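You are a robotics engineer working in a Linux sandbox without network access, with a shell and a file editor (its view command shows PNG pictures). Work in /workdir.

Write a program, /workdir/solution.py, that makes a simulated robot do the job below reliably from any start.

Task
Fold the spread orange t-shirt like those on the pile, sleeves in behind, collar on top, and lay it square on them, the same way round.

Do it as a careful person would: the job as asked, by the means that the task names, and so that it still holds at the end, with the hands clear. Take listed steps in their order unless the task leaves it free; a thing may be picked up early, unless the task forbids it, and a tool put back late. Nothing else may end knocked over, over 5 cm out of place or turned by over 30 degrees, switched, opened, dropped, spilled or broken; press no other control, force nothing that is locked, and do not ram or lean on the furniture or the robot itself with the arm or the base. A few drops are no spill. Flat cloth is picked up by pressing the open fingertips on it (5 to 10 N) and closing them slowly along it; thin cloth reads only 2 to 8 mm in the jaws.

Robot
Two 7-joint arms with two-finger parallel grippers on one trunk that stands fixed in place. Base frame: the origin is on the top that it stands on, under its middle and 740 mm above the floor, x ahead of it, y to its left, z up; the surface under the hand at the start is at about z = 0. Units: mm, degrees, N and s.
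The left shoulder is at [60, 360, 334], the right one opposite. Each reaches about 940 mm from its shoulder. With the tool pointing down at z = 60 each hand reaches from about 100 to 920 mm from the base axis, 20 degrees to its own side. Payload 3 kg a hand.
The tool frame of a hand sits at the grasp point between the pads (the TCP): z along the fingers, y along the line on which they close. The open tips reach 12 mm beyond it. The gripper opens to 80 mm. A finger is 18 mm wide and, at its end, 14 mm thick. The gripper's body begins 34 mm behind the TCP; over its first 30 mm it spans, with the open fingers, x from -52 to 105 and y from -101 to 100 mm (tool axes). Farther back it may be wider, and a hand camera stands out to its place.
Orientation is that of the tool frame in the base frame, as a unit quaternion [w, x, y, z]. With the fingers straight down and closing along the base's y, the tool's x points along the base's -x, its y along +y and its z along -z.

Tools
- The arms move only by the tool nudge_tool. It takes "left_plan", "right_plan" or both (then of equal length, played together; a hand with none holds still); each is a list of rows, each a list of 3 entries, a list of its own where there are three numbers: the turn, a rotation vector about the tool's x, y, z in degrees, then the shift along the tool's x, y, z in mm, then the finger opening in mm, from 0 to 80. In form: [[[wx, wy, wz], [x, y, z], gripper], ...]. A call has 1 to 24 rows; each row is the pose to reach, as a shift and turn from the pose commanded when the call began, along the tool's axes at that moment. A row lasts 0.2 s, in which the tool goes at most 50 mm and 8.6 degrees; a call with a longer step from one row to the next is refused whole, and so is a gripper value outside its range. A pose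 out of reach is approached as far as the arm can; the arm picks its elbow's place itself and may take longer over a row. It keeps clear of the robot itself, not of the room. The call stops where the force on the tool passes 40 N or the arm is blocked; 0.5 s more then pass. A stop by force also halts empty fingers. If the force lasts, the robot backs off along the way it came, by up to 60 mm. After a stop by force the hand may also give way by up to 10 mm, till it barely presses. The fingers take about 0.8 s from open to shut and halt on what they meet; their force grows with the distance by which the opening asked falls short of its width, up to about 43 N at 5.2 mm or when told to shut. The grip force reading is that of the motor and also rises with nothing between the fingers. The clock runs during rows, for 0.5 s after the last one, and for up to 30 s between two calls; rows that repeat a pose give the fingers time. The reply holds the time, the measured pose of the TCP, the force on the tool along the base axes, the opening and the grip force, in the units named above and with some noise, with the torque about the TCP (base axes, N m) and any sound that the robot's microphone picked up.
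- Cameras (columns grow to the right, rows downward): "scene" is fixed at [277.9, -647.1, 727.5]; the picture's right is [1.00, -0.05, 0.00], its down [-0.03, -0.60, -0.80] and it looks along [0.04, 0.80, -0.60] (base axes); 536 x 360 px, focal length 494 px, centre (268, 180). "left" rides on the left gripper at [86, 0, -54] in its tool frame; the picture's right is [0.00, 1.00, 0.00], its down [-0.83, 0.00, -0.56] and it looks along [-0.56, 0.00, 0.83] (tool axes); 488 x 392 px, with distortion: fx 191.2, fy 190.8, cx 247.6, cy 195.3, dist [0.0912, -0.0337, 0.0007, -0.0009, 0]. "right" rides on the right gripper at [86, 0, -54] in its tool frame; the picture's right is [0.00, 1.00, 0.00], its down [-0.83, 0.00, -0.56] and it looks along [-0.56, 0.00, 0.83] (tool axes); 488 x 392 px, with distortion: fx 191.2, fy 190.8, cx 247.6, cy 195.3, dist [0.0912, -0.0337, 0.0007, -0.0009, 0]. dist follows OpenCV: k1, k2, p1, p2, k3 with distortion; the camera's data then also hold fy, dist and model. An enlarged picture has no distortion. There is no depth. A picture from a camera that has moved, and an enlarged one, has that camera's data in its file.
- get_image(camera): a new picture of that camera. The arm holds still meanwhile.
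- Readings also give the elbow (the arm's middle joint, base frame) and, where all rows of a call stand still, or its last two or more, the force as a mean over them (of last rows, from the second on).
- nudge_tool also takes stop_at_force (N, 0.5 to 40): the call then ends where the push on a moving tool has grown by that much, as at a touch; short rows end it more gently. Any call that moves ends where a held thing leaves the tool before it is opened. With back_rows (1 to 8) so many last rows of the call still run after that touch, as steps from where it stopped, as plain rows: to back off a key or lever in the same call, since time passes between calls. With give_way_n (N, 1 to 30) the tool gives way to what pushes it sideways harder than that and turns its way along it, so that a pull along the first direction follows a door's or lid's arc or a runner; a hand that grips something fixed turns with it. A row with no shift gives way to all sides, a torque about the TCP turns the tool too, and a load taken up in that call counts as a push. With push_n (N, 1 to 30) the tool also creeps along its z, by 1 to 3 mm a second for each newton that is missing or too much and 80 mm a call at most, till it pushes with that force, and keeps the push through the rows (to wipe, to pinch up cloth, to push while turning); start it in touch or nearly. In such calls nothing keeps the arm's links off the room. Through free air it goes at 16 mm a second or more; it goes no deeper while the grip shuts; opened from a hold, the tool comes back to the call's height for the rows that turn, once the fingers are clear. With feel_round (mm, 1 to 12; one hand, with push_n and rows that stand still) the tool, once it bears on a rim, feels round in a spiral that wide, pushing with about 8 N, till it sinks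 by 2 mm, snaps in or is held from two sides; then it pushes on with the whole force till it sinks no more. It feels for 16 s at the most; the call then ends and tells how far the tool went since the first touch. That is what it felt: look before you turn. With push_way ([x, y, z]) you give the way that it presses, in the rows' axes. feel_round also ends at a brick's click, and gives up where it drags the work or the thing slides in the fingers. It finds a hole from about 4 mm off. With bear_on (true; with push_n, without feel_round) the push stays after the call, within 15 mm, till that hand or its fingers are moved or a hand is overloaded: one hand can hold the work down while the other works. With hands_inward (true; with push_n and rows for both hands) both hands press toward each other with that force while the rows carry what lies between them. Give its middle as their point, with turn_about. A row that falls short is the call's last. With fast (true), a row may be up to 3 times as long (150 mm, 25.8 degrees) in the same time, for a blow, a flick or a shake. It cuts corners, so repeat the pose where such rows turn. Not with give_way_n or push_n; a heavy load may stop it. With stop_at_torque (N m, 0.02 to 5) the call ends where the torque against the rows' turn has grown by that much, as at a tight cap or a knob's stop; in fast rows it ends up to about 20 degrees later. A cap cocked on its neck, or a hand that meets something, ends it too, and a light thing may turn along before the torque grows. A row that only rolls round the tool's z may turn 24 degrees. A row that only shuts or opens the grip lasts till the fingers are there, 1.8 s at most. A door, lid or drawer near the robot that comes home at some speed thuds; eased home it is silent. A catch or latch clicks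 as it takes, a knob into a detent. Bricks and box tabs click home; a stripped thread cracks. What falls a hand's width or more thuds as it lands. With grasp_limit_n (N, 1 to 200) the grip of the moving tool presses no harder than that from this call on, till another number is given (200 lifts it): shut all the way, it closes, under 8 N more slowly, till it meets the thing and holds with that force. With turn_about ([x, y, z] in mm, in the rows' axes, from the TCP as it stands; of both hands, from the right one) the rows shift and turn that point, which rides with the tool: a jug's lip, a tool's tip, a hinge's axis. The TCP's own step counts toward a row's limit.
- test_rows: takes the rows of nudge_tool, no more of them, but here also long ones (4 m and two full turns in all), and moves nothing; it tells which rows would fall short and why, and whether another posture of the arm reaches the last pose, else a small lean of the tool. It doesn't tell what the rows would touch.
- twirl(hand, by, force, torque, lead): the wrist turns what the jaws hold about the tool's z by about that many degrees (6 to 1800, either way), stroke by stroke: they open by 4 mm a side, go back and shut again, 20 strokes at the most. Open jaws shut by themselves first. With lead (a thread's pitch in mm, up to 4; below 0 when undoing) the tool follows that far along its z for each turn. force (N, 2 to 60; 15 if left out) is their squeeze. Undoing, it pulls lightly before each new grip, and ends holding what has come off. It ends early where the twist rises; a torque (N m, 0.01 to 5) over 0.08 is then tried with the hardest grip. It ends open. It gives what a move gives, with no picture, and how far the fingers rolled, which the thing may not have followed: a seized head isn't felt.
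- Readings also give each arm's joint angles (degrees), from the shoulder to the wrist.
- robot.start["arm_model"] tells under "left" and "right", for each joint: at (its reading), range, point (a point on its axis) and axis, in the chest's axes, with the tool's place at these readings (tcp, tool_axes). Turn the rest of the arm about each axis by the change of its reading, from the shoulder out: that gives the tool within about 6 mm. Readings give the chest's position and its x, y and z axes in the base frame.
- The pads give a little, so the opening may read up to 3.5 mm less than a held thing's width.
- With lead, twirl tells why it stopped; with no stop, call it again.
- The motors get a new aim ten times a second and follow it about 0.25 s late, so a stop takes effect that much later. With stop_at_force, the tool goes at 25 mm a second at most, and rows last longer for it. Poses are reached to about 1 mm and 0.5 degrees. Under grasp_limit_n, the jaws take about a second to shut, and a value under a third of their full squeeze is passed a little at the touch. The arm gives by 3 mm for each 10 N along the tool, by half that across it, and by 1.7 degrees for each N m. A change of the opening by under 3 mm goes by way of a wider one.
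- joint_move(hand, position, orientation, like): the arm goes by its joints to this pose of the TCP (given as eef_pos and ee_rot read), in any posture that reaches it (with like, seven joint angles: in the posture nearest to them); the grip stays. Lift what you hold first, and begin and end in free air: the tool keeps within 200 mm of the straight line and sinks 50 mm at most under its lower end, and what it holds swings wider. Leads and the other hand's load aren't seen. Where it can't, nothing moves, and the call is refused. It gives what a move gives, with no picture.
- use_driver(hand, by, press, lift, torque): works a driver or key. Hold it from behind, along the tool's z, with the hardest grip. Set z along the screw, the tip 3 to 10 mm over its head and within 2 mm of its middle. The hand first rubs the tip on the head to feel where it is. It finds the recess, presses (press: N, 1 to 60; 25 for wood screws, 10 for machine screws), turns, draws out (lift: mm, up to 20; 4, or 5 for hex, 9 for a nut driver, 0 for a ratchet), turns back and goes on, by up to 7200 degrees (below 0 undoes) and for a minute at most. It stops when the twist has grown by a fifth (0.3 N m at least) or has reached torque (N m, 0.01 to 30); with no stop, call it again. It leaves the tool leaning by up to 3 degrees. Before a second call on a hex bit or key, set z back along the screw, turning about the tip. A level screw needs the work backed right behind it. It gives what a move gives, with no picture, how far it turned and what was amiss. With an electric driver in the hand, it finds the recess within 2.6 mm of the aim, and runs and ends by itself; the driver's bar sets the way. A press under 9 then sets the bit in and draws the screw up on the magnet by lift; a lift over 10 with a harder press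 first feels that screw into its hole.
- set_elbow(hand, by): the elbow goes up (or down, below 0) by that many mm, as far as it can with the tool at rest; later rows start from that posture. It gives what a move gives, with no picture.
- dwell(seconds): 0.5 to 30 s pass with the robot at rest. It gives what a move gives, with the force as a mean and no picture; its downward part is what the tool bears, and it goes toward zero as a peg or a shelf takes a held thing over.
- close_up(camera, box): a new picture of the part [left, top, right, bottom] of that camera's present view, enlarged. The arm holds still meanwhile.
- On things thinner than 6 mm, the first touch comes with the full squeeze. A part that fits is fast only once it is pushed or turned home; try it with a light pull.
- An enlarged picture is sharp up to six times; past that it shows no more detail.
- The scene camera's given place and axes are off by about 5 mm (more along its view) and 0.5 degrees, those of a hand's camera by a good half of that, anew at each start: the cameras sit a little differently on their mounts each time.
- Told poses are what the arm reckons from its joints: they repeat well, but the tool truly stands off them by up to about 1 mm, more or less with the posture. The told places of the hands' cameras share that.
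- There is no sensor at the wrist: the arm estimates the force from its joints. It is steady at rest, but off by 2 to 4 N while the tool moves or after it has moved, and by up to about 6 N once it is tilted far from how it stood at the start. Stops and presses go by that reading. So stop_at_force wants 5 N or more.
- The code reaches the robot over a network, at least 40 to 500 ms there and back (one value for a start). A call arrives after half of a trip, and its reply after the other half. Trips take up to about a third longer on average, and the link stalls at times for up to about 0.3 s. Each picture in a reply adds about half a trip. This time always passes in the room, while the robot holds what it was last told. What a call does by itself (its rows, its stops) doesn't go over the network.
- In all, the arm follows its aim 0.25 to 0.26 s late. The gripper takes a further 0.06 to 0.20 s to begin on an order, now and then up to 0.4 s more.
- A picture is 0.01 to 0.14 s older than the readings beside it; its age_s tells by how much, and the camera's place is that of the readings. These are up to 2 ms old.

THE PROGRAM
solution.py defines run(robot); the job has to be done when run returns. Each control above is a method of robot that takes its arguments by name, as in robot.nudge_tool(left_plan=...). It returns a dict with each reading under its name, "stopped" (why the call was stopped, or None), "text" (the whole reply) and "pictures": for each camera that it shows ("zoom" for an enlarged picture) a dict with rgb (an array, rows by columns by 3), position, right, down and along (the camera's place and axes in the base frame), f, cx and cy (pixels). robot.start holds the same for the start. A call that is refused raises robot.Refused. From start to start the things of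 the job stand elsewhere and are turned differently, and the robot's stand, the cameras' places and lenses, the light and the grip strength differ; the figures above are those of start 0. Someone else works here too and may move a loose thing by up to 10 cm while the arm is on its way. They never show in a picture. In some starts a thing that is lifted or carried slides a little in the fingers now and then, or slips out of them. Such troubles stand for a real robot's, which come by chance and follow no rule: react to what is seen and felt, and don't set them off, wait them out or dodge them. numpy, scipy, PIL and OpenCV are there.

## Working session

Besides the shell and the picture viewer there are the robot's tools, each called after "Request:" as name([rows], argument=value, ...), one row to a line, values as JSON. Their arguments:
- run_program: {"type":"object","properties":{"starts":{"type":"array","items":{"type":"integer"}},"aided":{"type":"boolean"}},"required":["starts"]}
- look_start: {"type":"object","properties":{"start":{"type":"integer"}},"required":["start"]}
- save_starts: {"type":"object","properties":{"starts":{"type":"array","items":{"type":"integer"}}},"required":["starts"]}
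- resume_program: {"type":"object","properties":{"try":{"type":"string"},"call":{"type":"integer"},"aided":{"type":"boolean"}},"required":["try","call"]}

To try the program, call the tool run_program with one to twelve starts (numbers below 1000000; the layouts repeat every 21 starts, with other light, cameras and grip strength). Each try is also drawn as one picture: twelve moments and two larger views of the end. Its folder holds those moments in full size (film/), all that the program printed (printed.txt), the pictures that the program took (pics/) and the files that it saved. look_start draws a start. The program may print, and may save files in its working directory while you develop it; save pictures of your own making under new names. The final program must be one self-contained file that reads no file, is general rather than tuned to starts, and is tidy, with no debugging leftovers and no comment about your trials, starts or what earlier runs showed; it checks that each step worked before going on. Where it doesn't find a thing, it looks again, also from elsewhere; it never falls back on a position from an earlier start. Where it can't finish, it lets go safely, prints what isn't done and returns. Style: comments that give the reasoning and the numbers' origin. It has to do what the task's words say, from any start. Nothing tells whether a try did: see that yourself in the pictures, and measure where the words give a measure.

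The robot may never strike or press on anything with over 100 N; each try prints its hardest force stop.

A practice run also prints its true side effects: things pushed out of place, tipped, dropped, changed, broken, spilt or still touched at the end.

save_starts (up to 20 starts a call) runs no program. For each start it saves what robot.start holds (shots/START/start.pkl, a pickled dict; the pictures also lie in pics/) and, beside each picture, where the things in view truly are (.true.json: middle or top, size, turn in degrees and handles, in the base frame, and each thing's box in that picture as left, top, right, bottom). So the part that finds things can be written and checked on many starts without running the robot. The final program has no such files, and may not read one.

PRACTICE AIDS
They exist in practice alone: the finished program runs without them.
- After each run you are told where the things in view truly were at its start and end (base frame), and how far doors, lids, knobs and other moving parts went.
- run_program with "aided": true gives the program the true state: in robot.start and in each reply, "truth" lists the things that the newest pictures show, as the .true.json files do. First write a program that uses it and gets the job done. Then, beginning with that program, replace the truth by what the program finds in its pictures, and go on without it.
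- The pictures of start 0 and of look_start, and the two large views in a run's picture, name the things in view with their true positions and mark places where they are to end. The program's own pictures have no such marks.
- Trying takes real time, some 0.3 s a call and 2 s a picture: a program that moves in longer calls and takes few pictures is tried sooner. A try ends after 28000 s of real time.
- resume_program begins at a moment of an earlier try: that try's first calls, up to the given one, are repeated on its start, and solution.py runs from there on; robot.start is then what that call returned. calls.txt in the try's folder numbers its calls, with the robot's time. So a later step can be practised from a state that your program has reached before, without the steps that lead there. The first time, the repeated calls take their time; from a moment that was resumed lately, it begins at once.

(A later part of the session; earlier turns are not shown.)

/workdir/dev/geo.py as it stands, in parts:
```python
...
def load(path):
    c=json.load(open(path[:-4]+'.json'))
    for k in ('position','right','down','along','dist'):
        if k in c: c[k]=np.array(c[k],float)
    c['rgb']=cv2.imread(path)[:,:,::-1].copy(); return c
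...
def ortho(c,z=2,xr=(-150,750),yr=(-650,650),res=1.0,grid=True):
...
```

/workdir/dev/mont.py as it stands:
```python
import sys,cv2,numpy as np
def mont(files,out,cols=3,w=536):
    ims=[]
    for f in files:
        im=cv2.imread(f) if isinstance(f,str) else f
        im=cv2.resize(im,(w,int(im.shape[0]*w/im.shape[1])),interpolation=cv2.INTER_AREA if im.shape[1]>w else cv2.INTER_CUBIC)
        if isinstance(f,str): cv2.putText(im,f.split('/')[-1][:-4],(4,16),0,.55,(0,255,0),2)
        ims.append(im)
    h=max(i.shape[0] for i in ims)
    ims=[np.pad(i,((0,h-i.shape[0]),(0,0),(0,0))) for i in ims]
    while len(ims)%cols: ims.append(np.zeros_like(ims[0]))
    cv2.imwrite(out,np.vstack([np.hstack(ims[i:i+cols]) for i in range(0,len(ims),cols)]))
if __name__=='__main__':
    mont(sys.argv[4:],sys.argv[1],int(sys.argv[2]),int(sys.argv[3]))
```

Request:
resume_program(try="008_start18", call=36, aided=true)

```text
start 18: the program ran to its end; ended at 130 s after 27 calls; force stops 0; side effects: none; picture: runs/011_start18/film.png
truly, at the start (base frame, mm): spread orange t-shirt middle [361.0, -11.0, 2.0], its own corners (two of the hem, then the upper outer ends) [[88.0, 150.0, 2.0], [116.0, -213.0, 3.0], [509.0, -275.0, 3.0], [466.0, 272.0, 2.0]], the middle of its top edge [584.0, 6.0, 2.0], 100% lying open; folded orange t-shirt middle [437.0, 446.0, 31.0], turned 91.0 degrees; folded orange t-shirt middle [440.0, 442.0, 10.0], turned 89.0 degrees
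truly, at the end (base frame, mm): spread orange t-shirt middle [445.0, 455.0, 53.0], its own corners (two of the hem, then the upper outer ends) [[340.0, 370.0, 47.0], [345.0, 527.0, 48.0], [390.0, 446.0, 46.0], [385.0, 463.0, 51.0]], the middle of its top edge [321.0, 453.0, 43.0], 31% lying open; folded orange t-shirt middle [437.0, 446.0, 31.0], turned 91.0 degrees; folded orange t-shirt middle [440.0, 442.0, 10.0], turned 89.0 degrees
l's z of: [290.0, -100.0]
chest position: [0.0, -0.0, 334.0]
chest axes: [[1.0, 0.0, 0.0], [0.0, 1.0, 0.0], [0.0, 0.0, 1.0]]
[9] press t=98.8 real=109  | l [337.9, 0.8, 18.6] e6 F[1.9, -1.1, 5.7] w40.0 g0.0 | r [498.5, 0.4, 18.3] e7 F[0.3, -0.8, 3.9] w39.6 g0.2
[10] close t=100.8 real=128  | l [338.9, 1.1, 18.3] e3 F[-0.4, 0.4, 7.1] w6.6 g25.7 | r [498.7, 0.7, 18.3] e4 F[-2.5, -2.1, 8.1] w6.4 g23.3
  truth scene {'centre': [418.0, -15.0, 6.0], 'top_z': 25.0, 'own_corners': [[476.0, 225.0, 2.0], [372.0, 222.0, 1.0], [463.0, -125.0, 1.0], [392.0, -126.0, 5.0]], 'lies_open': 0.53, 'neck': [424.0, -222.0, 2.0]}
[12] lift t=104.8 real=168  | l [337.1, 1.7, 306.1] e2 F[1.2, 1.5, 0.2] w6.6 g24.8 | r [499.3, -0.6, 304.8] e4 F[0.7, -0.3, -0.8] w6.2 g22.8
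  truth scene {'centre': [418.0, -1.0, 187.0], 'top_z': 307.0, 'own_corners': [[501.0, 4.0, 63.0], [357.0, 5.0, 68.0], [430.0, 21.0, 126.0], [410.0, -2.0, 131.0]], 'lies_open': 0.1, 'neck': [421.0, -31.0, 69.0]}
  truth left {'centre': [418.0, 1.0, 187.0], 'top_z': 307.0, 'own_corners': [[501.0, 7.0, 63.0], [357.0, 7.0, 68.0], [430.0, 22.0, 126.0], [410.0, -1.0, 131.0]], 'lies_open': 0.1, 'neck': [421.0, -25.0, 68.0]}
[15] carry t=111.0 real=228  | l [324.1, 532.2, 304.7] e2 F[2.3, 0.0, 0.5] w6.4 g23.5 | r [318.6, 365.1, 304.6] e4 F[0.3, -0.7, 0.8] w5.1 g40.7
  truth scene {'centre': [320.0, 451.0, 185.0], 'top_z': 307.0, 'own_corners': [[324.0, 368.0, 60.0], [327.0, 519.0, 66.0], [338.0, 440.0, 121.0], [320.0, 455.0, 129.0]], 'lies_open': 0.1, 'neck': [299.0, 447.0, 67.0]}
25 every row is in reach
30 every row is in reach
35 every row is in reach
40 every row is in reach
[17] lay t=118.0 real=287  | l [544.8, 532.1, 74.1] e3 F[-0.4, -1.7, 2.2] w6.4 g23.7 | r [538.1, 364.0, 73.9] e4 F[0.1, 1.3, 1.3] w5.1 g41.0
  truth scene {'centre': [446.0, 455.0, 54.0], 'top_z': 82.0, 'own_corners': [[341.0, 370.0, 47.0], [346.0, 527.0, 48.0], [390.0, 446.0, 47.0], [385.0, 463.0, 51.0]], 'lies_open': 0.3, 'neck': [321.0, 453.0, 43.0]}
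[19] open t=124.4 real=333  | l [544.6, 532.0, 74.3] e3 F[-1.8, -0.9, 2.5] w30.4 g0.1 | r [538.1, 363.9, 73.9] e4 F[0.6, 0.4, 1.3] w29.9 g0.0
[20] look t=128.4 real=344  | l [501.9, 439.6, 400.5] e2 F[1.0, -0.5, -1.0] w80.1 g0.1 | r [476.2, -49.9, 298.8] e4 F[-0.1, -1.2, 0.6] w79.6 g0.0
  truth left {'centre': [445.0, 455.0, 53.0], 'top_z': 77.0, 'own_corners': [[340.0, 370.0, 47.0], [345.0, 527.0, 48.0], [390.0, 446.0, 46.0], [385.0, 463.0, 51.0]], 'lies_open': 0.31, 'neck': [321.0, 453.0, 43.0]}
```

```bash
cd /workdir; R=$(ls -d runs/* | tail -1); cut -c1-230 $R/printed.txt | head -50; python3 dev/mont.py dev/m.png 3 600 $(ls $R/pics/*.png | tail -9)
```

```text
[1] over t=75.3 real=9  | l [213.4, -32.9, 22.0] e2 F[1.4, -0.5, 0.4] w80.1 g0.1 | r [561.4, -29.8, 21.8] e2 F[1.0, -2.1, 0.7] w79.6 g0.1
[2] press t=77.3 real=24  | l [213.7, -32.8, 16.9] e5 F[2.2, -1.4, 5.2] w80.1 g0.1 | r [561.6, -29.5, 16.7] e6 F[-1.1, -1.4, 6.1] w79.4 g0.0
[3] spin t=82.1 real=65  | l [420.5, 165.0, 16.8] e2 F[-0.6, -0.3, 5.0] w80.1 g0.1 | r [420.7, -182.7, 16.6] e3 F[1.8, -0.5, 5.0] w79.4 g0.1
[4] look t=86.5 real=80  | l [419.1, 330.5, 300.8] e1 F[2.4, -0.9, 2.2] w80.1 g0.1 | r [451.1, -20.4, 479.7] e1 F[-1.1, -1.4, 0.3] w79.6 g0.1
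  truth right {'centre': [417.0, -18.0, 6.0], 'top_z': 23.0, 'own_corners': [[473.0, 242.0, 2.0], [371.0, 238.0, 1.0], [462.0, -140.0, 1.0], [390.0, -140.0, 5.0]], 'lies_open': 0.56, 'neck': [421.0, -238.0, 2.0]}
strip yaw -90.48992204432669 len 493.33301619936344 widths [222. 218. 213. 210. 209. 207. 207.]
[7] over t=92.7 real=88  | l [268.9, 150.5, 199.5] e1 F[1.4, 1.2, 1.0] w40.0 g0.1 | r [521.8, 0.3, 261.7] e1 F[-0.6, -1.0, 2.3] w39.6 g0.0
[8] over t=96.9 real=97  | l [336.5, 0.5, 23.8] e1 F[0.9, 0.0, 1.5] w40.0 g0.1 | r [500.5, 0.6, 24.7] e2 F[0.5, -0.6, 0.9] w39.6 g0.1
t: 96.9
left_eef_pos: [336.5, 0.5, 23.8]
left_ee_rot: [0.131, 0.005, 0.991, -0.001]
left_contact_force: [0.9, 0.0, 1.5]
left_torque: [-0.05, 0.19, 0.11]
left_width: 40.0
left_grasp_force: 0.1
left_joint angles: [-56.3, -49.2, 127.9, 139.4, 82.0, 22.0, 2.7]
left_elbow: [-37.0, 97.0, 502.1]
right_eef_pos: [500.5, 0.6, 24.7]
right_ee_rot: [-0.001, 0.988, -0.006, -0.151]
right_contact_force: [0.5, -0.6, 0.9]
right_torque: [-0.01, 0.13, -0.11]
right_width: 39.6
right_grasp_force: 0.1
right_joint angles: [32.6, 38.8, 4.5, 109.6, 10.6, 46.1, -151.1]
right_elbow: [276.9, -213.0, 529.1]
left joints allow a turn about the tool's z of: [320.0, -20.0]
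right joints allow a turn about the tool's z of: [290.0, -100.0]
chest position: [0.0, -0.0, 334.0]
chest axes: [[1.0, 0.0, 0.0], [0.0, 1.0, 0.0], [0.0, 0.0, 1.0]]
[9] press t=98.8 real=109  | l [337.9, 0.8, 18.6] e6 F[1.9, -1.1, 5.7] w40.0 g0.0 | r [498.5, 0.4, 18.3] e7 F[0.3, -0.8, 3.9] w39.6 g0.2
[10] close t=100.8 real=128  | l [338.9, 1.1, 18.3] e3 F[-0.4, 0.4, 7.1] w6.6 g25.7 | r [498.7, 0.7, 18.3] e4 F[-2.5, -2.1, 8.1] w6.4 g23.3
  truth scene {'centre': [418.0, -15.0, 6.0], 'top_z': 25.0, 'own_corners': [[476.0, 225.0, 2.0], [372.0, 222.0, 1.0], [463.0, -125.0, 1.0], [392.0, -126.0, 5.0]], 'lies_open': 0.53, 'neck': [424.0, -222.0, 2.0]}
[12] lift t=104.8 real=168  | l [337.1, 1.7, 306.1] e2 F[1.2, 1.5, 0.2] w6.6 g24.8 | r [499.3, -0.6, 304.8] e4 F[0.7, -0.3, -0.8] w6.2 g22.8
  truth scene {'centre': [418.0, -1.0, 187.0], 'top_z': 307.0, 'own_corners': [[501.0, 4.0, 63.0], [357.0, 5.0, 68.0], [430.0, 21.0, 126.0], [410.0, -2.0, 131.0]], 'lies_open': 0.1, 'neck': [421.0, -31.0, 69.0]}
  truth left {'centre': [418.0, 1.0, 187.0], 'top_z': 307.0, 'own_corners': [[501.0, 7.0, 63.0], [357.0, 7.0, 68.0], [430.0, 22.0, 126.0], [410.0, -1.0, 131.0]], 'lies_open': 0.1, 'neck': [421.0, -25.0, 68.0]}
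[15] carry t=111.0 real=228  | l [324.1, 532.2, 304.7] e2 F[2.3, 0.0, 0.5] w6.4 g23.5 | r [318.6, 365.1, 304.6] e4 F[0.3, -0.7, 0.8] w5.1 g40.7
  truth scene {'centre': [320.0, 451.0, 185.0], 'top_z': 307.0, 'own_corners': [[324.0, 368.0, 60.0], [327.0, 519.0, 66.0], [338.0, 440.0, 121.0], [320.0, 455.0, 129.0]], 'lies_open': 0.1, 'neck': [299.0, 447.0, 67.0]}
25 every row is in reach
30 every row is in reach
35 every row is in reach
40 every row is in reach
[17] lay t=118.0 real=287  | l [544.8, 532.1, 74.1] e3 F[-0.4, -1.7, 2.2] w6.4 g23.7 | r [538.1, 364.0, 73.9] e4 F[0.1, 1.3, 1.3] w5.1 g41.0
  truth scene {'centre': [446.0, 455.0, 54.0], 'top_z': 82.0, 'own_corners': [[341.0, 370.0, 47.0], [346.0, 527.0, 48.0], [390.0, 446.0, 47.0], [385.0, 463.0, 51.0]], 'lies_open': 0.3, 'neck': [321.0, 453.0, 43.0]}
[19] open t=124.4 real=333  | l [544.6, 532.0, 74.3] e3 F[-1.8, -0.9, 2.5] w30.4 g0.1 | r [538.1, 363.9, 73.9] e4 F[0.6, 0.4, 1.3] w29.9 g0.0
[20] look t=128.4 real=344  | l [501.9, 439.6, 400.5] e2 F[1.0, -0.5, -1.0] w80.1 g0.1 | r [476.2, -49.9, 298.8] e4 F[-0.1, -1.2, 0.6] w79.6 g0.0
  truth left {'centre': [445.0, 455.0, 53.0], 'top_z': 77.0, 'own_corners': [[340.0, 370.0, 47.0], [345.0, 527.0, 48.0], [390.0, 446.0, 46.0], [385.0, 463.0, 51.0]], 'lies_open': 0.31, 'neck': [321.0, 453.0, 43.0]}
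```

View /workdir/dev/m.png

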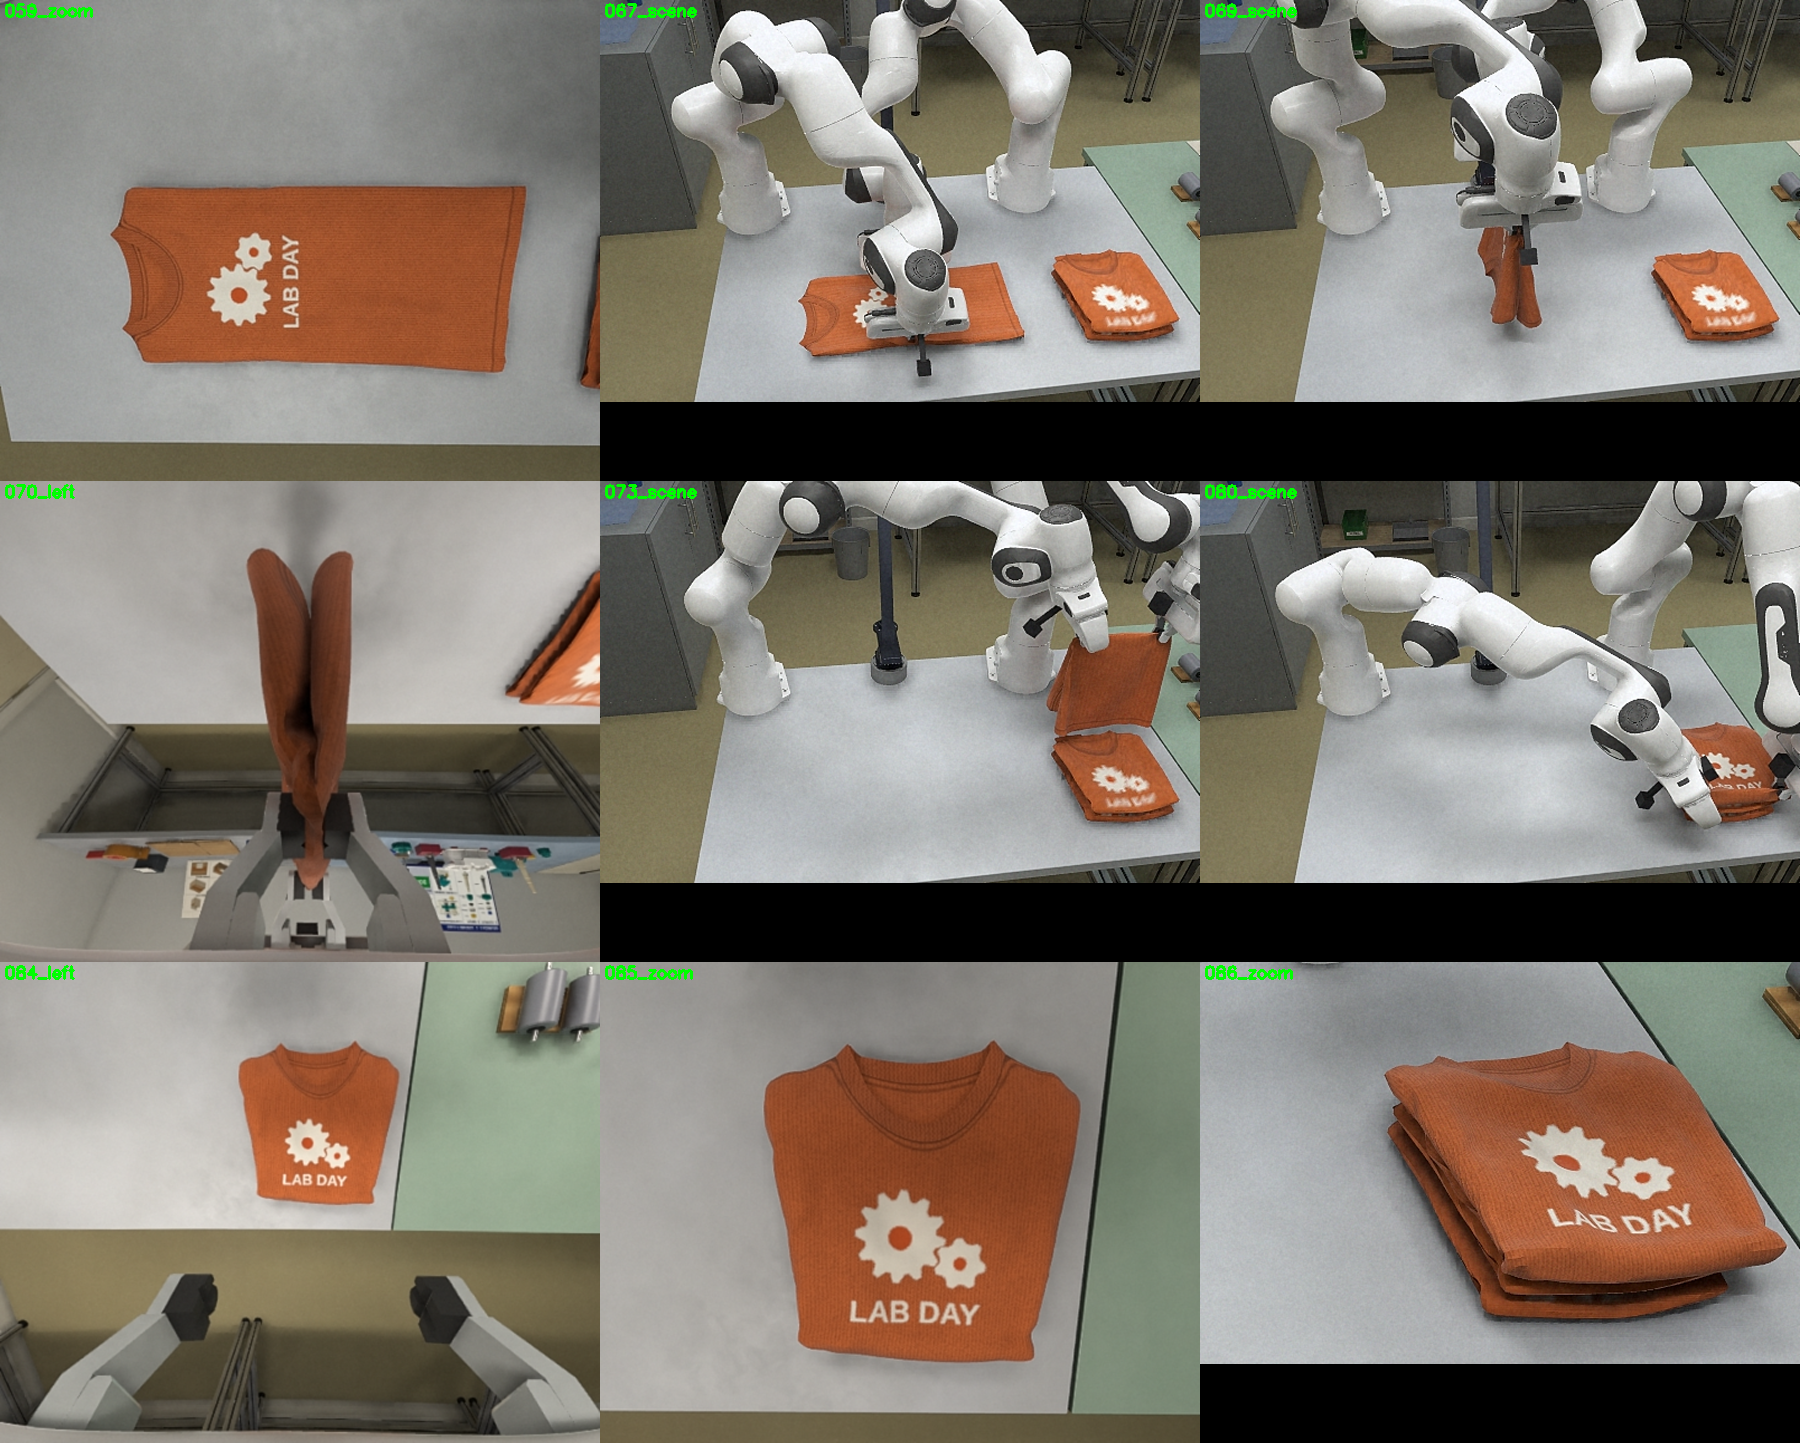

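```bash
cd /workdir/dev; python3 - <<'E'
from geo import *
def box(im,xr,yr,res,c=(437,446),s=(244,215)):
    p=lambda x,y:(int((yr[1]-y)/res),int((xr[1]-x)/res))
    cv2.rectangle(im,p(c[0]-s[0]/2,c[1]-s[1]/2),p(c[0]+s[0]/2,c[1]+s[1]/2),(0,255,0),1); return im
xr,yr=(270,610),(290,610)
a=box(ortho(load('../runs/005_start18/pics/005_zoom.png'),z=33,xr=xr,yr=yr,res=.5),xr,yr,.5)
b=box(ortho(load('../runs/011_start18/pics/085_zoom.png'),z=58,xr=xr,yr=yr,res=.5),xr,yr,.5)
cv2.imwrite('m.png',np.hstack([a,b]))
E
cat ../runs/011_start18/calls.txt | tail -30 | tr '\n' ';'
```

```text
34 68.2 s get_image;35 68.7 s close_up;36 69.2 s get_image;37 75.3 s nudge_tool;38 77.3 s nudge_tool;39 82.1 s nudge_tool;40 86.5 s nudge_tool;41 86.9 s get_image;42 87.5 s close_up;43 92.7 s nudge_tool;44 96.9 s nudge_tool;45 98.8 s nudge_tool;46 100.8 s nudge_tool;47 101.3 s get_image;48 104.8 s nudge_tool;49 105.2 s get_image;50 105.8 s get_image;51 111.0 s nudge_tool;52 111.3 s get_image;53 111.9 s test_rows;54 112.3 s test_rows;55 112.7 s test_rows;56 113.1 s test_rows;57 118.0 s nudge_tool;58 118.3 s get_image;59 124.4 s nudge_tool;60 128.4 s nudge_tool;61 128.8 s get_image;62 129.3 s close_up;63 129.9 s close_up;
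```

View /workdir/dev/m.png

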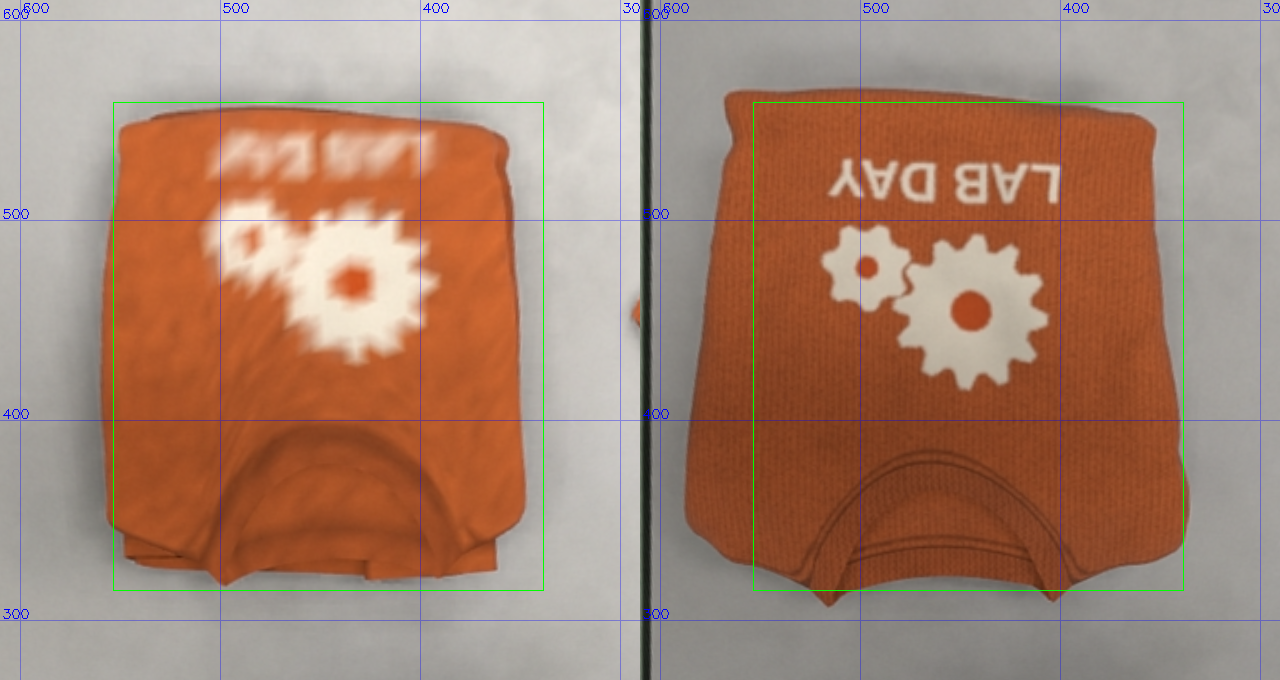

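View /workdir/runs/011_start18/film.png

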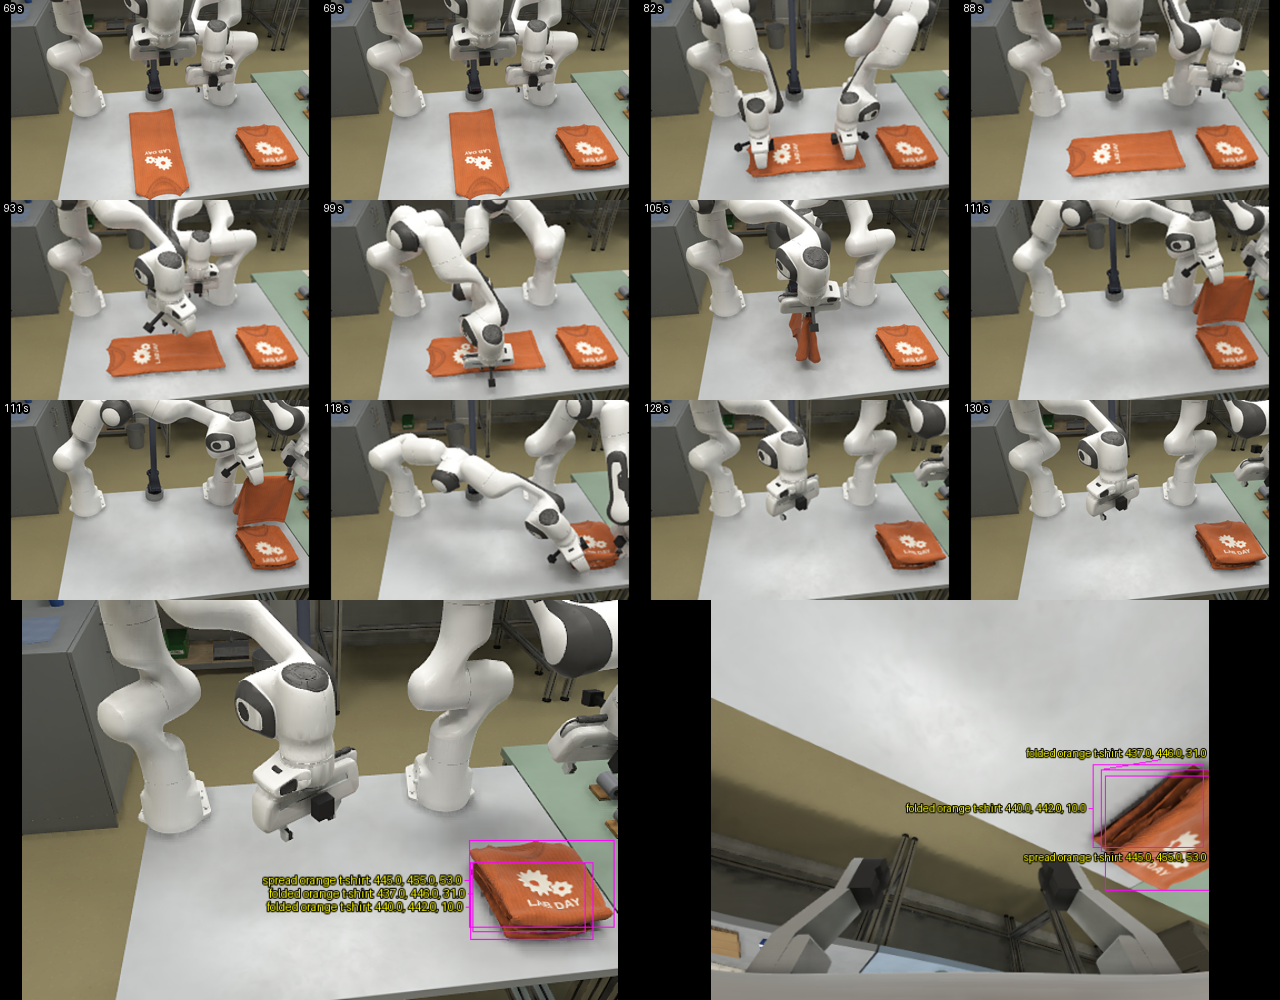

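```bash
cd /workdir; ls; ls dev; cat dev/lib0.py; cat dev/vis0.py
```

```text
dev
pics
runs
shots
solution.py
start0
e1.py
e2.py
e3.py
e4.py
e5.py
e6.py
e7.py
geo.py
lib0.py
m.png
m2.png
mont.py
scenes0.png
scenes1.png
vis0.py
import time
import numpy as np, cv2
from scipy.spatial.transform import Rotation as Rot

HANDS=('left','right')
DOWN=Rot.from_quat([0,1,0,0])
def down(yaw=0,tilt=0,roll=0):
    return Rot.from_euler('z',yaw,degrees=True)*DOWN*Rot.from_euler('y',tilt,degrees=True)*Rot.from_euler('x',roll,degrees=True)
def lean(ax,deg): return Rot.from_euler(ax,deg,degrees=True)
def q2R(q): return Rot.from_quat([q[1],q[2],q[3],q[0]])
def R2q(R):
    q=R.as_quat(); return [float(q[3]),float(q[0]),float(q[1]),float(q[2])]

class Short(Exception): pass
class Bot:
    def __init__(s,robot):
        s.r=robot; s.last=robot.start; s.g={h:float(np.clip(robot.start[h+'_width'],0,80)) for h in HANDS}
        for h in HANDS:
            if robot.start[h+'_grasp_force']>5: s.g[h]=0.
        s.t0=time.time(); s.n=0; s.cmd={}
        for h in HANDS: s.sync(h)
    def sync(s,h,press=0): s.cmd[h]=(s.pos(h)+s.rot(h).apply([0,0,.3*press]),s.rot(h))
    def pos(s,h): return np.array(s.last[h+'_eef_pos'],float)
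    def rot(s,h): return q2R(s.last[h+'_ee_rot'])
    def log(s,tag):
        l=s.last
        print(f"[{s.n}] {tag} t={l['t']} real={time.time()-s.t0:.0f} {l['stopped'] or ''}",*[f"| {h[0]} {l[h+'_eef_pos']} e{np.linalg.norm(s.pos(h)-s.cmd[h][0]):.0f} F{l[h+'_contact_force']} w{l[h+'_width']} g{l[h+'_grasp_force']}" for h in HANDS],flush=True)
    def rows(s,paths,tag='',**kw):
        n=len(next(iter(paths.values())))
        k=-(-n//24); size=-(-n//k)
        for i in range(0,n,size):
            a={}
            for h,path in paths.items():
                p0,R0=s.cmd[h]; part=path[i:i+size]
                a[h+'_plan']=[[(R0.inv()*R).as_rotvec(degrees=True).tolist(),R0.inv().apply(np.asarray(p,float)-p0).tolist(),float(g)] for p,R,g in part]
                s.g[h]=part[-1][2]; s.cmd[h]=(np.asarray(part[-1][0],float),part[-1][1])
            s.last=s.r.nudge_tool(**a,**kw); s.n+=1; s.log(tag)
            for h in paths:
                if 'push_n' in kw: s.cmd[h]=(np.r_[s.cmd[h][0][:2],s.pos(h)[2]-.3*kw['push_n']],s.cmd[h][1])
            short=[l for l in s.last['text'].split('\n') if 'reach' in l]
            if s.last['stopped'] or short:
                print('SHORT',short,[s.last[h+'_joint angles'] for h in HANDS])
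                for h in paths: s.sync(h)
                raise Short()
        return s.last
    def go(s,*ways,step=40,turn=7.5,tag='',**kw):
        hs=[h for h in HANDS if any(h in w for w in ways)]
        cur={h:(*s.cmd[h],s.g[h]) for h in hs}
        paths={h:[] for h in hs}
        for w in ways:
            tg={}
            for h in hs:
                t=w.get(h,(None,None,None))
                tg[h]=tuple(c if v is None else v for c,v in zip(cur[h],t))
            st=w.get('step',step)
            n=max([1]+[int(np.ceil(max(np.linalg.norm(np.asarray(tg[h][0])-cur[h][0])/st,np.degrees((cur[h][1].inv()*tg[h][1]).magnitude())/turn)-1e-6)) for h in hs])
            n=max(n,w.get('n',1))
            for h in hs:
                p0,R0,g0=cur[h]; p1,R1,g1=tg[h]; p1=np.asarray(p1,float)
                rv=(R0.inv()*R1).as_rotvec()
                for i in range(1,n+1):
                    f=i/n
                    paths[h].append((p0+(p1-p0)*f,R0*Rot.from_rotvec(rv*f),g0+(g1-g0)*f if w.get('ramp') else g1))
                cur[h]=(p1,R1,g1)
        return s.rows(paths,tag=tag,**kw)
    def still(s,hs,gs,tag='',**kw):
        return s.rows({h:[(*s.cmd[h],g) for g in gs] for h in hs},tag=tag,**kw)
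    def pic(s,cam,sync=False):
        r=s.r.get_image(camera=cam); s.n+=1
        if 'left_eef_pos' in r: s.last={**s.last,**r}
        if sync:
            for h in HANDS: s.sync(h)
        for t in r.get('truth',[]):
            if 'own_corners' in t: print('  truth',cam,{k:v for k,v in t.items() if k not in('box','corners','name')})
        return r['pictures'][cam]
    def zoom(s,cam,box):
        r=s.r.close_up(camera=cam,box=[int(b) for b in box]); s.n+=1
        return r['pictures']['zoom']
def LR(l,r,Rl=None,Rr=None,g=None,**kw): return {'left':(l,Rl,g),'right':(r,Rr,g),**kw}

def frame(T):
    c=np.array(T['own_corners'])[:,:2]; hem=(c[0]+c[1])/2; nk=np.array(T['neck'][:2])
    u=(nk-hem)/np.linalg.norm(nk-hem); v=np.array([-u[1],u[0]]); yaw=np.degrees(np.arctan2(u[1],u[0]))
    return (lambda a,l,z: np.r_[hem+a*u+l*v,z]),yaw
def shirt(r): return [t for t in r['truth'] if 'own_corners' in t][0]
def bar(c,yaw,L,yl,yr,Rl=None,Rr=None,**k):
    # two hands on a rigid bar: centre c, yaw = direction from left to right hand
    d=np.array([np.cos(np.radians(yaw)),np.sin(np.radians(yaw)),0])*L/2; c=np.array(c,float)
    a,b=down(yaw+yl),down(yaw+yr)
    return LR(c-d,c+d,a if Rl is None else Rl*a,b if Rr is None else Rr*b,**k)
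def sweep(c0,y0,c1,y1,n,*a,**k):
    return [bar(np.array(c0)+(np.array(c1)-np.array(c0))*i/n,y0+(y1-y0)*i/n,*a,**k) for i in range(1,n+1)]
def run(robot):
    b=Bot(robot)
    try: main(b)
    except Short: b.pic('scene')
def project(c,P):
    d=np.asarray(P,float)-c['position']
    z=d@c['along']; x=(d@c['right'])/z; y=(d@c['down'])/z
    ok=z>1
    if c.get('dist') is not None:
        k1,k2,p1,p2,k3=c['dist']; r2=x*x+y*y; ok=ok&(r2<2.8)
        s=1+k1*r2+k2*r2*r2+k3*r2**3
        x,y=x*s+2*p1*x*y+p2*(r2+2*x*x),y*s+p1*(r2+2*y*y)+2*p2*x*y
    return np.where(ok,c['f']*x+c['cx'],-99),np.where(ok,c.get('fy',c['f'])*y+c['cy'],-99)
def blob(c,z,near):
    X,Y=np.meshgrid(np.arange(0,700.),np.arange(-450,650.),indexing='ij')
    u,v=project(c,np.dstack([X,Y,0*X+z]))
    im=cv2.remap(c['rgb'],(u-.5).astype('f4'),(v-.5).astype('f4'),cv2.INTER_LINEAR).astype(float)
    m=((im[...,0]-im[...,1])>.25*im[...,0]+8).astype('u1')
    cs=[k[:,0,::-1]+[0,-450] for k in cv2.findContours(m,cv2.RETR_EXTERNAL,cv2.CHAIN_APPROX_NONE)[0] if cv2.contourArea(k)>1e4]
    return min(cs,key=lambda k:np.linalg.norm(k.mean(0)-near)).astype(float)
def strip(k,yaw):
    for _ in range(3):
        u=np.array([np.cos(np.radians(yaw)),np.sin(np.radians(yaw))]); v=np.array([-u[1],u[0]])
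        a,l=k@u,k@v; A=np.linspace(a.min()+25,a.max()-60,20)
        hi=np.array([l[abs(a-x)<2].max() for x in A]); lo=np.array([l[abs(a-x)<2].min() for x in A])
        s,i=np.polyfit(A,(hi+lo)/2,1); y0=yaw; yaw+=np.degrees(np.arctan(s))
    print('strip yaw',y0,'len',a.max()-a.min(),'widths',(hi-lo).round()[::3])
    am=(a.min()+a.max())/2
    return am*u+(s*am+i)*v,y0,u
```

```bash
cd /workdir; cat dev/e2.py; echo ------; cat dev/e5.py; echo ------; cat dev/e7.py; echo -----; cat dev/geo.py; cat dev/mont.py
```

```text
def run(robot):
    b=Bot(robot)
    T=[t for t in robot.start['truth'] if 'own_corners' in t][0]
    c=np.array(T['own_corners'])[:,:2]; hem=(c[0]+c[1])/2; nk=np.array(T['neck'][:2])
    u=(nk-hem)/np.linalg.norm(nk-hem); v=np.array([-u[1],u[0]]); yaw=np.degrees(np.arctan2(u[1],u[0]))
    P=lambda a,l,z: np.r_[hem+a*u+l*v,z]
    b.go(LR([500,440,400],[450,-60,480],down(0,18),down(0,18),80),tag='look')
    b.pic('left'); b.pic('right',True); b.zoom('right',[100,0,390,260]); b.zoom('left',[160,30,340,230])
    # slide
    b.go(LR(P(440,135,80),P(440,-135,80),down(yaw),down(yaw),30),LR(P(440,135,20),P(440,-135,20)),tag='over')
    b.still(HANDS,[30]*3,push_n=5,tag='press')
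    hem2=np.array([135.,-20]); Q=lambda a,l,z: np.r_[hem2+[a,l],z]
    zl,zr=b.cmd['left'][0][2],b.cmd['right'][0][2]
    b.go(LR(Q(440,135,zl),Q(440,-135,zr),down(0),down(0)),step=12,push_n=5,tag='slide')
    b.go(LR(Q(440,135,80),Q(440,-135,80)),LR([400,230,300],[450,-60,480],down(-90),down(0,18),80),tag='look')
    r=b.pic('right',True)
    T=[t for t in b.last['truth'] if 'own_corners' in t][0]
    c=np.array(T['own_corners'])[:,:2]; hem=(c[0]+c[1])/2; nk=np.array(T['neck'][:2])
    u=(nk-hem)/np.linalg.norm(nk-hem); v=np.array([-u[1],u[0]]); yaw=np.degrees(np.arctan2(u[1],u[0]))
    b.go(LR(P(60,-50,200),P(462,-107,200),down(yaw-170),down(yaw),36),LR(P(15,-107,70),P(462,-107,70),down(yaw-180)),LR(P(15,-107,20),P(462,-107,20)),tag='over')
    b.still(HANDS,[36]*3,push_n=7,tag='press')
    b.still(HANDS,[24,12,0],push_n=7,tag='close')
    b.pic('left'); b.pic('right')
    W=lambda y,z,**k: LR([148,y,z],[599,y,z],down(-180),down(0),**k)
    y0=P(240,-107,0)[1]
    b.go(W(y0+5,60),W(y0+20,250),W(y0,420),W(-300,420),step=30,tag='lift')
    b.pic('scene'); b.pic('left')
    b.go(W(-270,385),W(80,50),W(95,24),step=22,tag='lay')
    b.pic('scene')
    b.still(HANDS,[30],tag='open')
    b.go(W(95,80),LR([300,150,300],[450,-60,480],down(-120),down(0,18),80),tag='look')
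    b.pic('right',True); b.zoom('right',[100,0,390,260]); b.pic('scene')
------
def under(b,P,yaw,side,shift,path,g=36):
    # side=-1: fold line on the robot's right
    l0=side*105+shift
    W=lambda s,z,e=0,**k: LR(P(15-e,l0-side*s,z),P(462+e,l0-side*s,z),down(yaw),down(yaw),**k)
    b.go(W(0,110,g=g),W(0,18),tag='over',turn=8.4)
    b.still(HANDS,[g]*3,push_n=7,tag='press')
    b.still(HANDS,[0],push_n=7,tag='close')
    b.go(*[W(s,z,1.5) for s,z in path[:2]],step=25,tag='lift')
    b.pic('scene'); b.pic('left')
    b.go(*[W(s,z,1.5) for s,z in path[2:]],step=18,tag='lay')
    b.pic('scene')
    b.still(HANDS,[30],tag='open')
    b.go(W(path[-1][0],80,1.5),LR([300,200,250],[450,-20,480],down(0),down(0,18),80),tag='look')
    b.pic('right',True); b.zoom('right',[120,20,370,240]); b.pic('scene')
def main(b):
    P,yaw=frame(shirt(b.last))
    under(b,P,yaw,-1,0,[(15,50),(155,188),(120,160),(-5,32),(-18,24)])
    under(b,P,yaw,1,-16-18,[(15,50),(158,186),(125,158),(5,36),(-3,28)])
------
def tilt(y,t): return Rot.from_rotvec(np.radians(t)*np.array([-np.sin(np.radians(y)),np.cos(np.radians(y)),0]))
def main(b):
    c0=np.array([387,-32,0.]); c1=np.array([420,-10,0.]); L=350
    B=lambda c,y,**k: bar(c,y,L,0,180,**k)
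    b.go(LR([260,50,200],[520,-32,300],down(0),down(90),80),B(c0+[0,0,100],0),B(c0+[0,0,22],0),tag='over',turn=8.4)
    b.still(HANDS,[80]*5,push_n=7,tag='press')
    zl,zr=b.cmd['left'][0][2],b.cmd['right'][0][2]
    ws=[]
    for i in range(1,21):
        f=i/20; w=B(c0+(c1-c0)*f+[-25*np.sin(np.pi*f),0,0],-90*f)
        w['left'][0][2]=zl; w['right'][0][2]=zr; ws.append(w)
    b.go(*ws,push_n=6,tag='spin')
    b.go(B(c1+[0,0,90],-90),LR([420,330,300],[450,-20,480],down(-20),down(0,18),80),tag='look',turn=8.4)
    b.pic('right',True); c,yaw,u=strip(blob(b.zoom('right',[120,20,370,240]),8,c1[:2]),-90)
    c=np.r_[c-3*u,0]; y0=yaw+90; g=40; L=166
    B=lambda c,y,t=17,**k: bar(c,y,L,0,180,Rl=tilt(y,-15),Rr=tilt(y,t),**k)
    b.go(LR(c+[-150,150,200],c+[110,0,300],down(0),down(110),g),{'right':B(c+[0,0,130],y0)['right']},B(c+[0,0,130],y0),B(c+[0,0,24],y0),tag='over',turn=8.4)
    print(b.last['text'])
    b.still(HANDS,[g]*5,push_n=7,tag='press')
    b.still(HANDS,[0],push_n=7,tag='close')
    b.pic('scene')
    L=168
    b.go(B(c+[0,0,60],y0),B(c+[0,0,305],y0),step=25,tag='lift')
    b.pic('scene'); b.pic('left')
    ws=[B(c+[0,0,305]+(np.array([322,448,0])-c)*f,y0+(-90-y0)*f,17+3*f) for f in np.linspace(0,1,21)[1:]]
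    b.go(*ws,tag='carry')
    b.pic('scene')
    for t in (25,30,35,40):
        w=B([542,448,72],-90,t); p0,R0=b.cmd['right']; p,R,_=w['right']
        print(t,b.r.test_rows(right_plan=[[(R0.inv()*R).as_rotvec(degrees=True).tolist(),R0.inv().apply(p-p0).tolist(),0]])['text'][:400])
    b.go(B([340,448,272],-90,20),B([527,448,85],-90,35),B([542,448,74],-90,36),step=18,tag='lay')
    b.pic('scene')
    b.still(HANDS,[30],tag='open')
    b.go(B([542,448,140],-90,36),LR([500,440,400],[480,-50,300],down(0,18),down(30),80),tag='look')
    b.pic('left',True); b.zoom('left',[160,30,340,230]); b.zoom('scene',[360,190,536,320])
-----
import json,cv2,numpy as np
def load(path):
    c=json.load(open(path[:-4]+'.json'))
    for k in ('position','right','down','along','dist'):
        if k in c: c[k]=np.array(c[k],float)
    c['rgb']=cv2.imread(path)[:,:,::-1].copy(); return c
def project(c,P):
    d=np.asarray(P,float)-c['position']
    z=d@c['along']; x=(d@c['right'])/z; y=(d@c['down'])/z
    ok=z>1
    if c.get('dist') is not None:
        k1,k2,p1,p2,k3=c['dist']; r2=x*x+y*y; ok=ok&(r2<2.8)
        s=1+k1*r2+k2*r2*r2+k3*r2**3
        x,y=x*s+2*p1*x*y+p2*(r2+2*x*x),y*s+p1*(r2+2*y*y)+2*p2*x*y
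    u=c['f']*x+c['cx']; v=c.get('fy',c['f'])*y+c['cy']
    return np.where(ok,u,-99),np.where(ok,v,-99)
def ortho(c,z=2,xr=(-150,750),yr=(-650,650),res=1.0,grid=True):
    xs=np.arange(xr[1],xr[0],-res); ys=np.arange(yr[1],yr[0],-res)
    X,Y=np.meshgrid(xs,ys,indexing='ij')
    u,v=project(c,np.dstack([X,Y,np.full_like(X,z,dtype=float)]))
    im=cv2.remap(c['rgb'],(u-.5).astype('f4'),(v-.5).astype('f4'),cv2.INTER_LINEAR)[:,:,::-1].copy()
    if grid:
        o=im.copy()
        for x in range(-200,900,100):
            r=int((xr[1]-x)/res); cv2.line(o,(0,r),(5000,r),(255,0,0),1); cv2.putText(im,str(x),(2,r-2),0,.45,(255,0,0),1);cv2.putText(o,str(x),(2,r-2),0,.45,(255,0,0),1)
        for y in range(-700,800,100):
            r=int((yr[1]-y)/res); cv2.line(o,(r,0),(r,5000),(255,0,0),1); cv2.putText(im,str(y),(r+2,12),0,.45,(255,0,0),1);cv2.putText(o,str(y),(r+2,12),0,.45,(255,0,0),1)
        im=cv2.addWeighted(im,.65,o,.35,0)
    return im
import sys,cv2,numpy as np
def mont(files,out,cols=3,w=536):
    ims=[]
    for f in files:
        im=cv2.imread(f) if isinstance(f,str) else f
        im=cv2.resize(im,(w,int(im.shape[0]*w/im.shape[1])),interpolation=cv2.INTER_AREA if im.shape[1]>w else cv2.INTER_CUBIC)
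        if isinstance(f,str): cv2.putText(im,f.split('/')[-1][:-4],(4,16),0,.55,(0,255,0),2)
        ims.append(im)
    h=max(i.shape[0] for i in ims)
    ims=[np.pad(i,((0,h-i.shape[0]),(0,0),(0,0))) for i in ims]
    while len(ims)%cols: ims.append(np.zeros_like(ims[0]))
    cv2.imwrite(out,np.vstack([np.hstack(ims[i:i+cols]) for i in range(0,len(ims),cols)]))
if __name__=='__main__':
    mont(sys.argv[4:],sys.argv[1],int(sys.argv[2]),int(sys.argv[3]))
```

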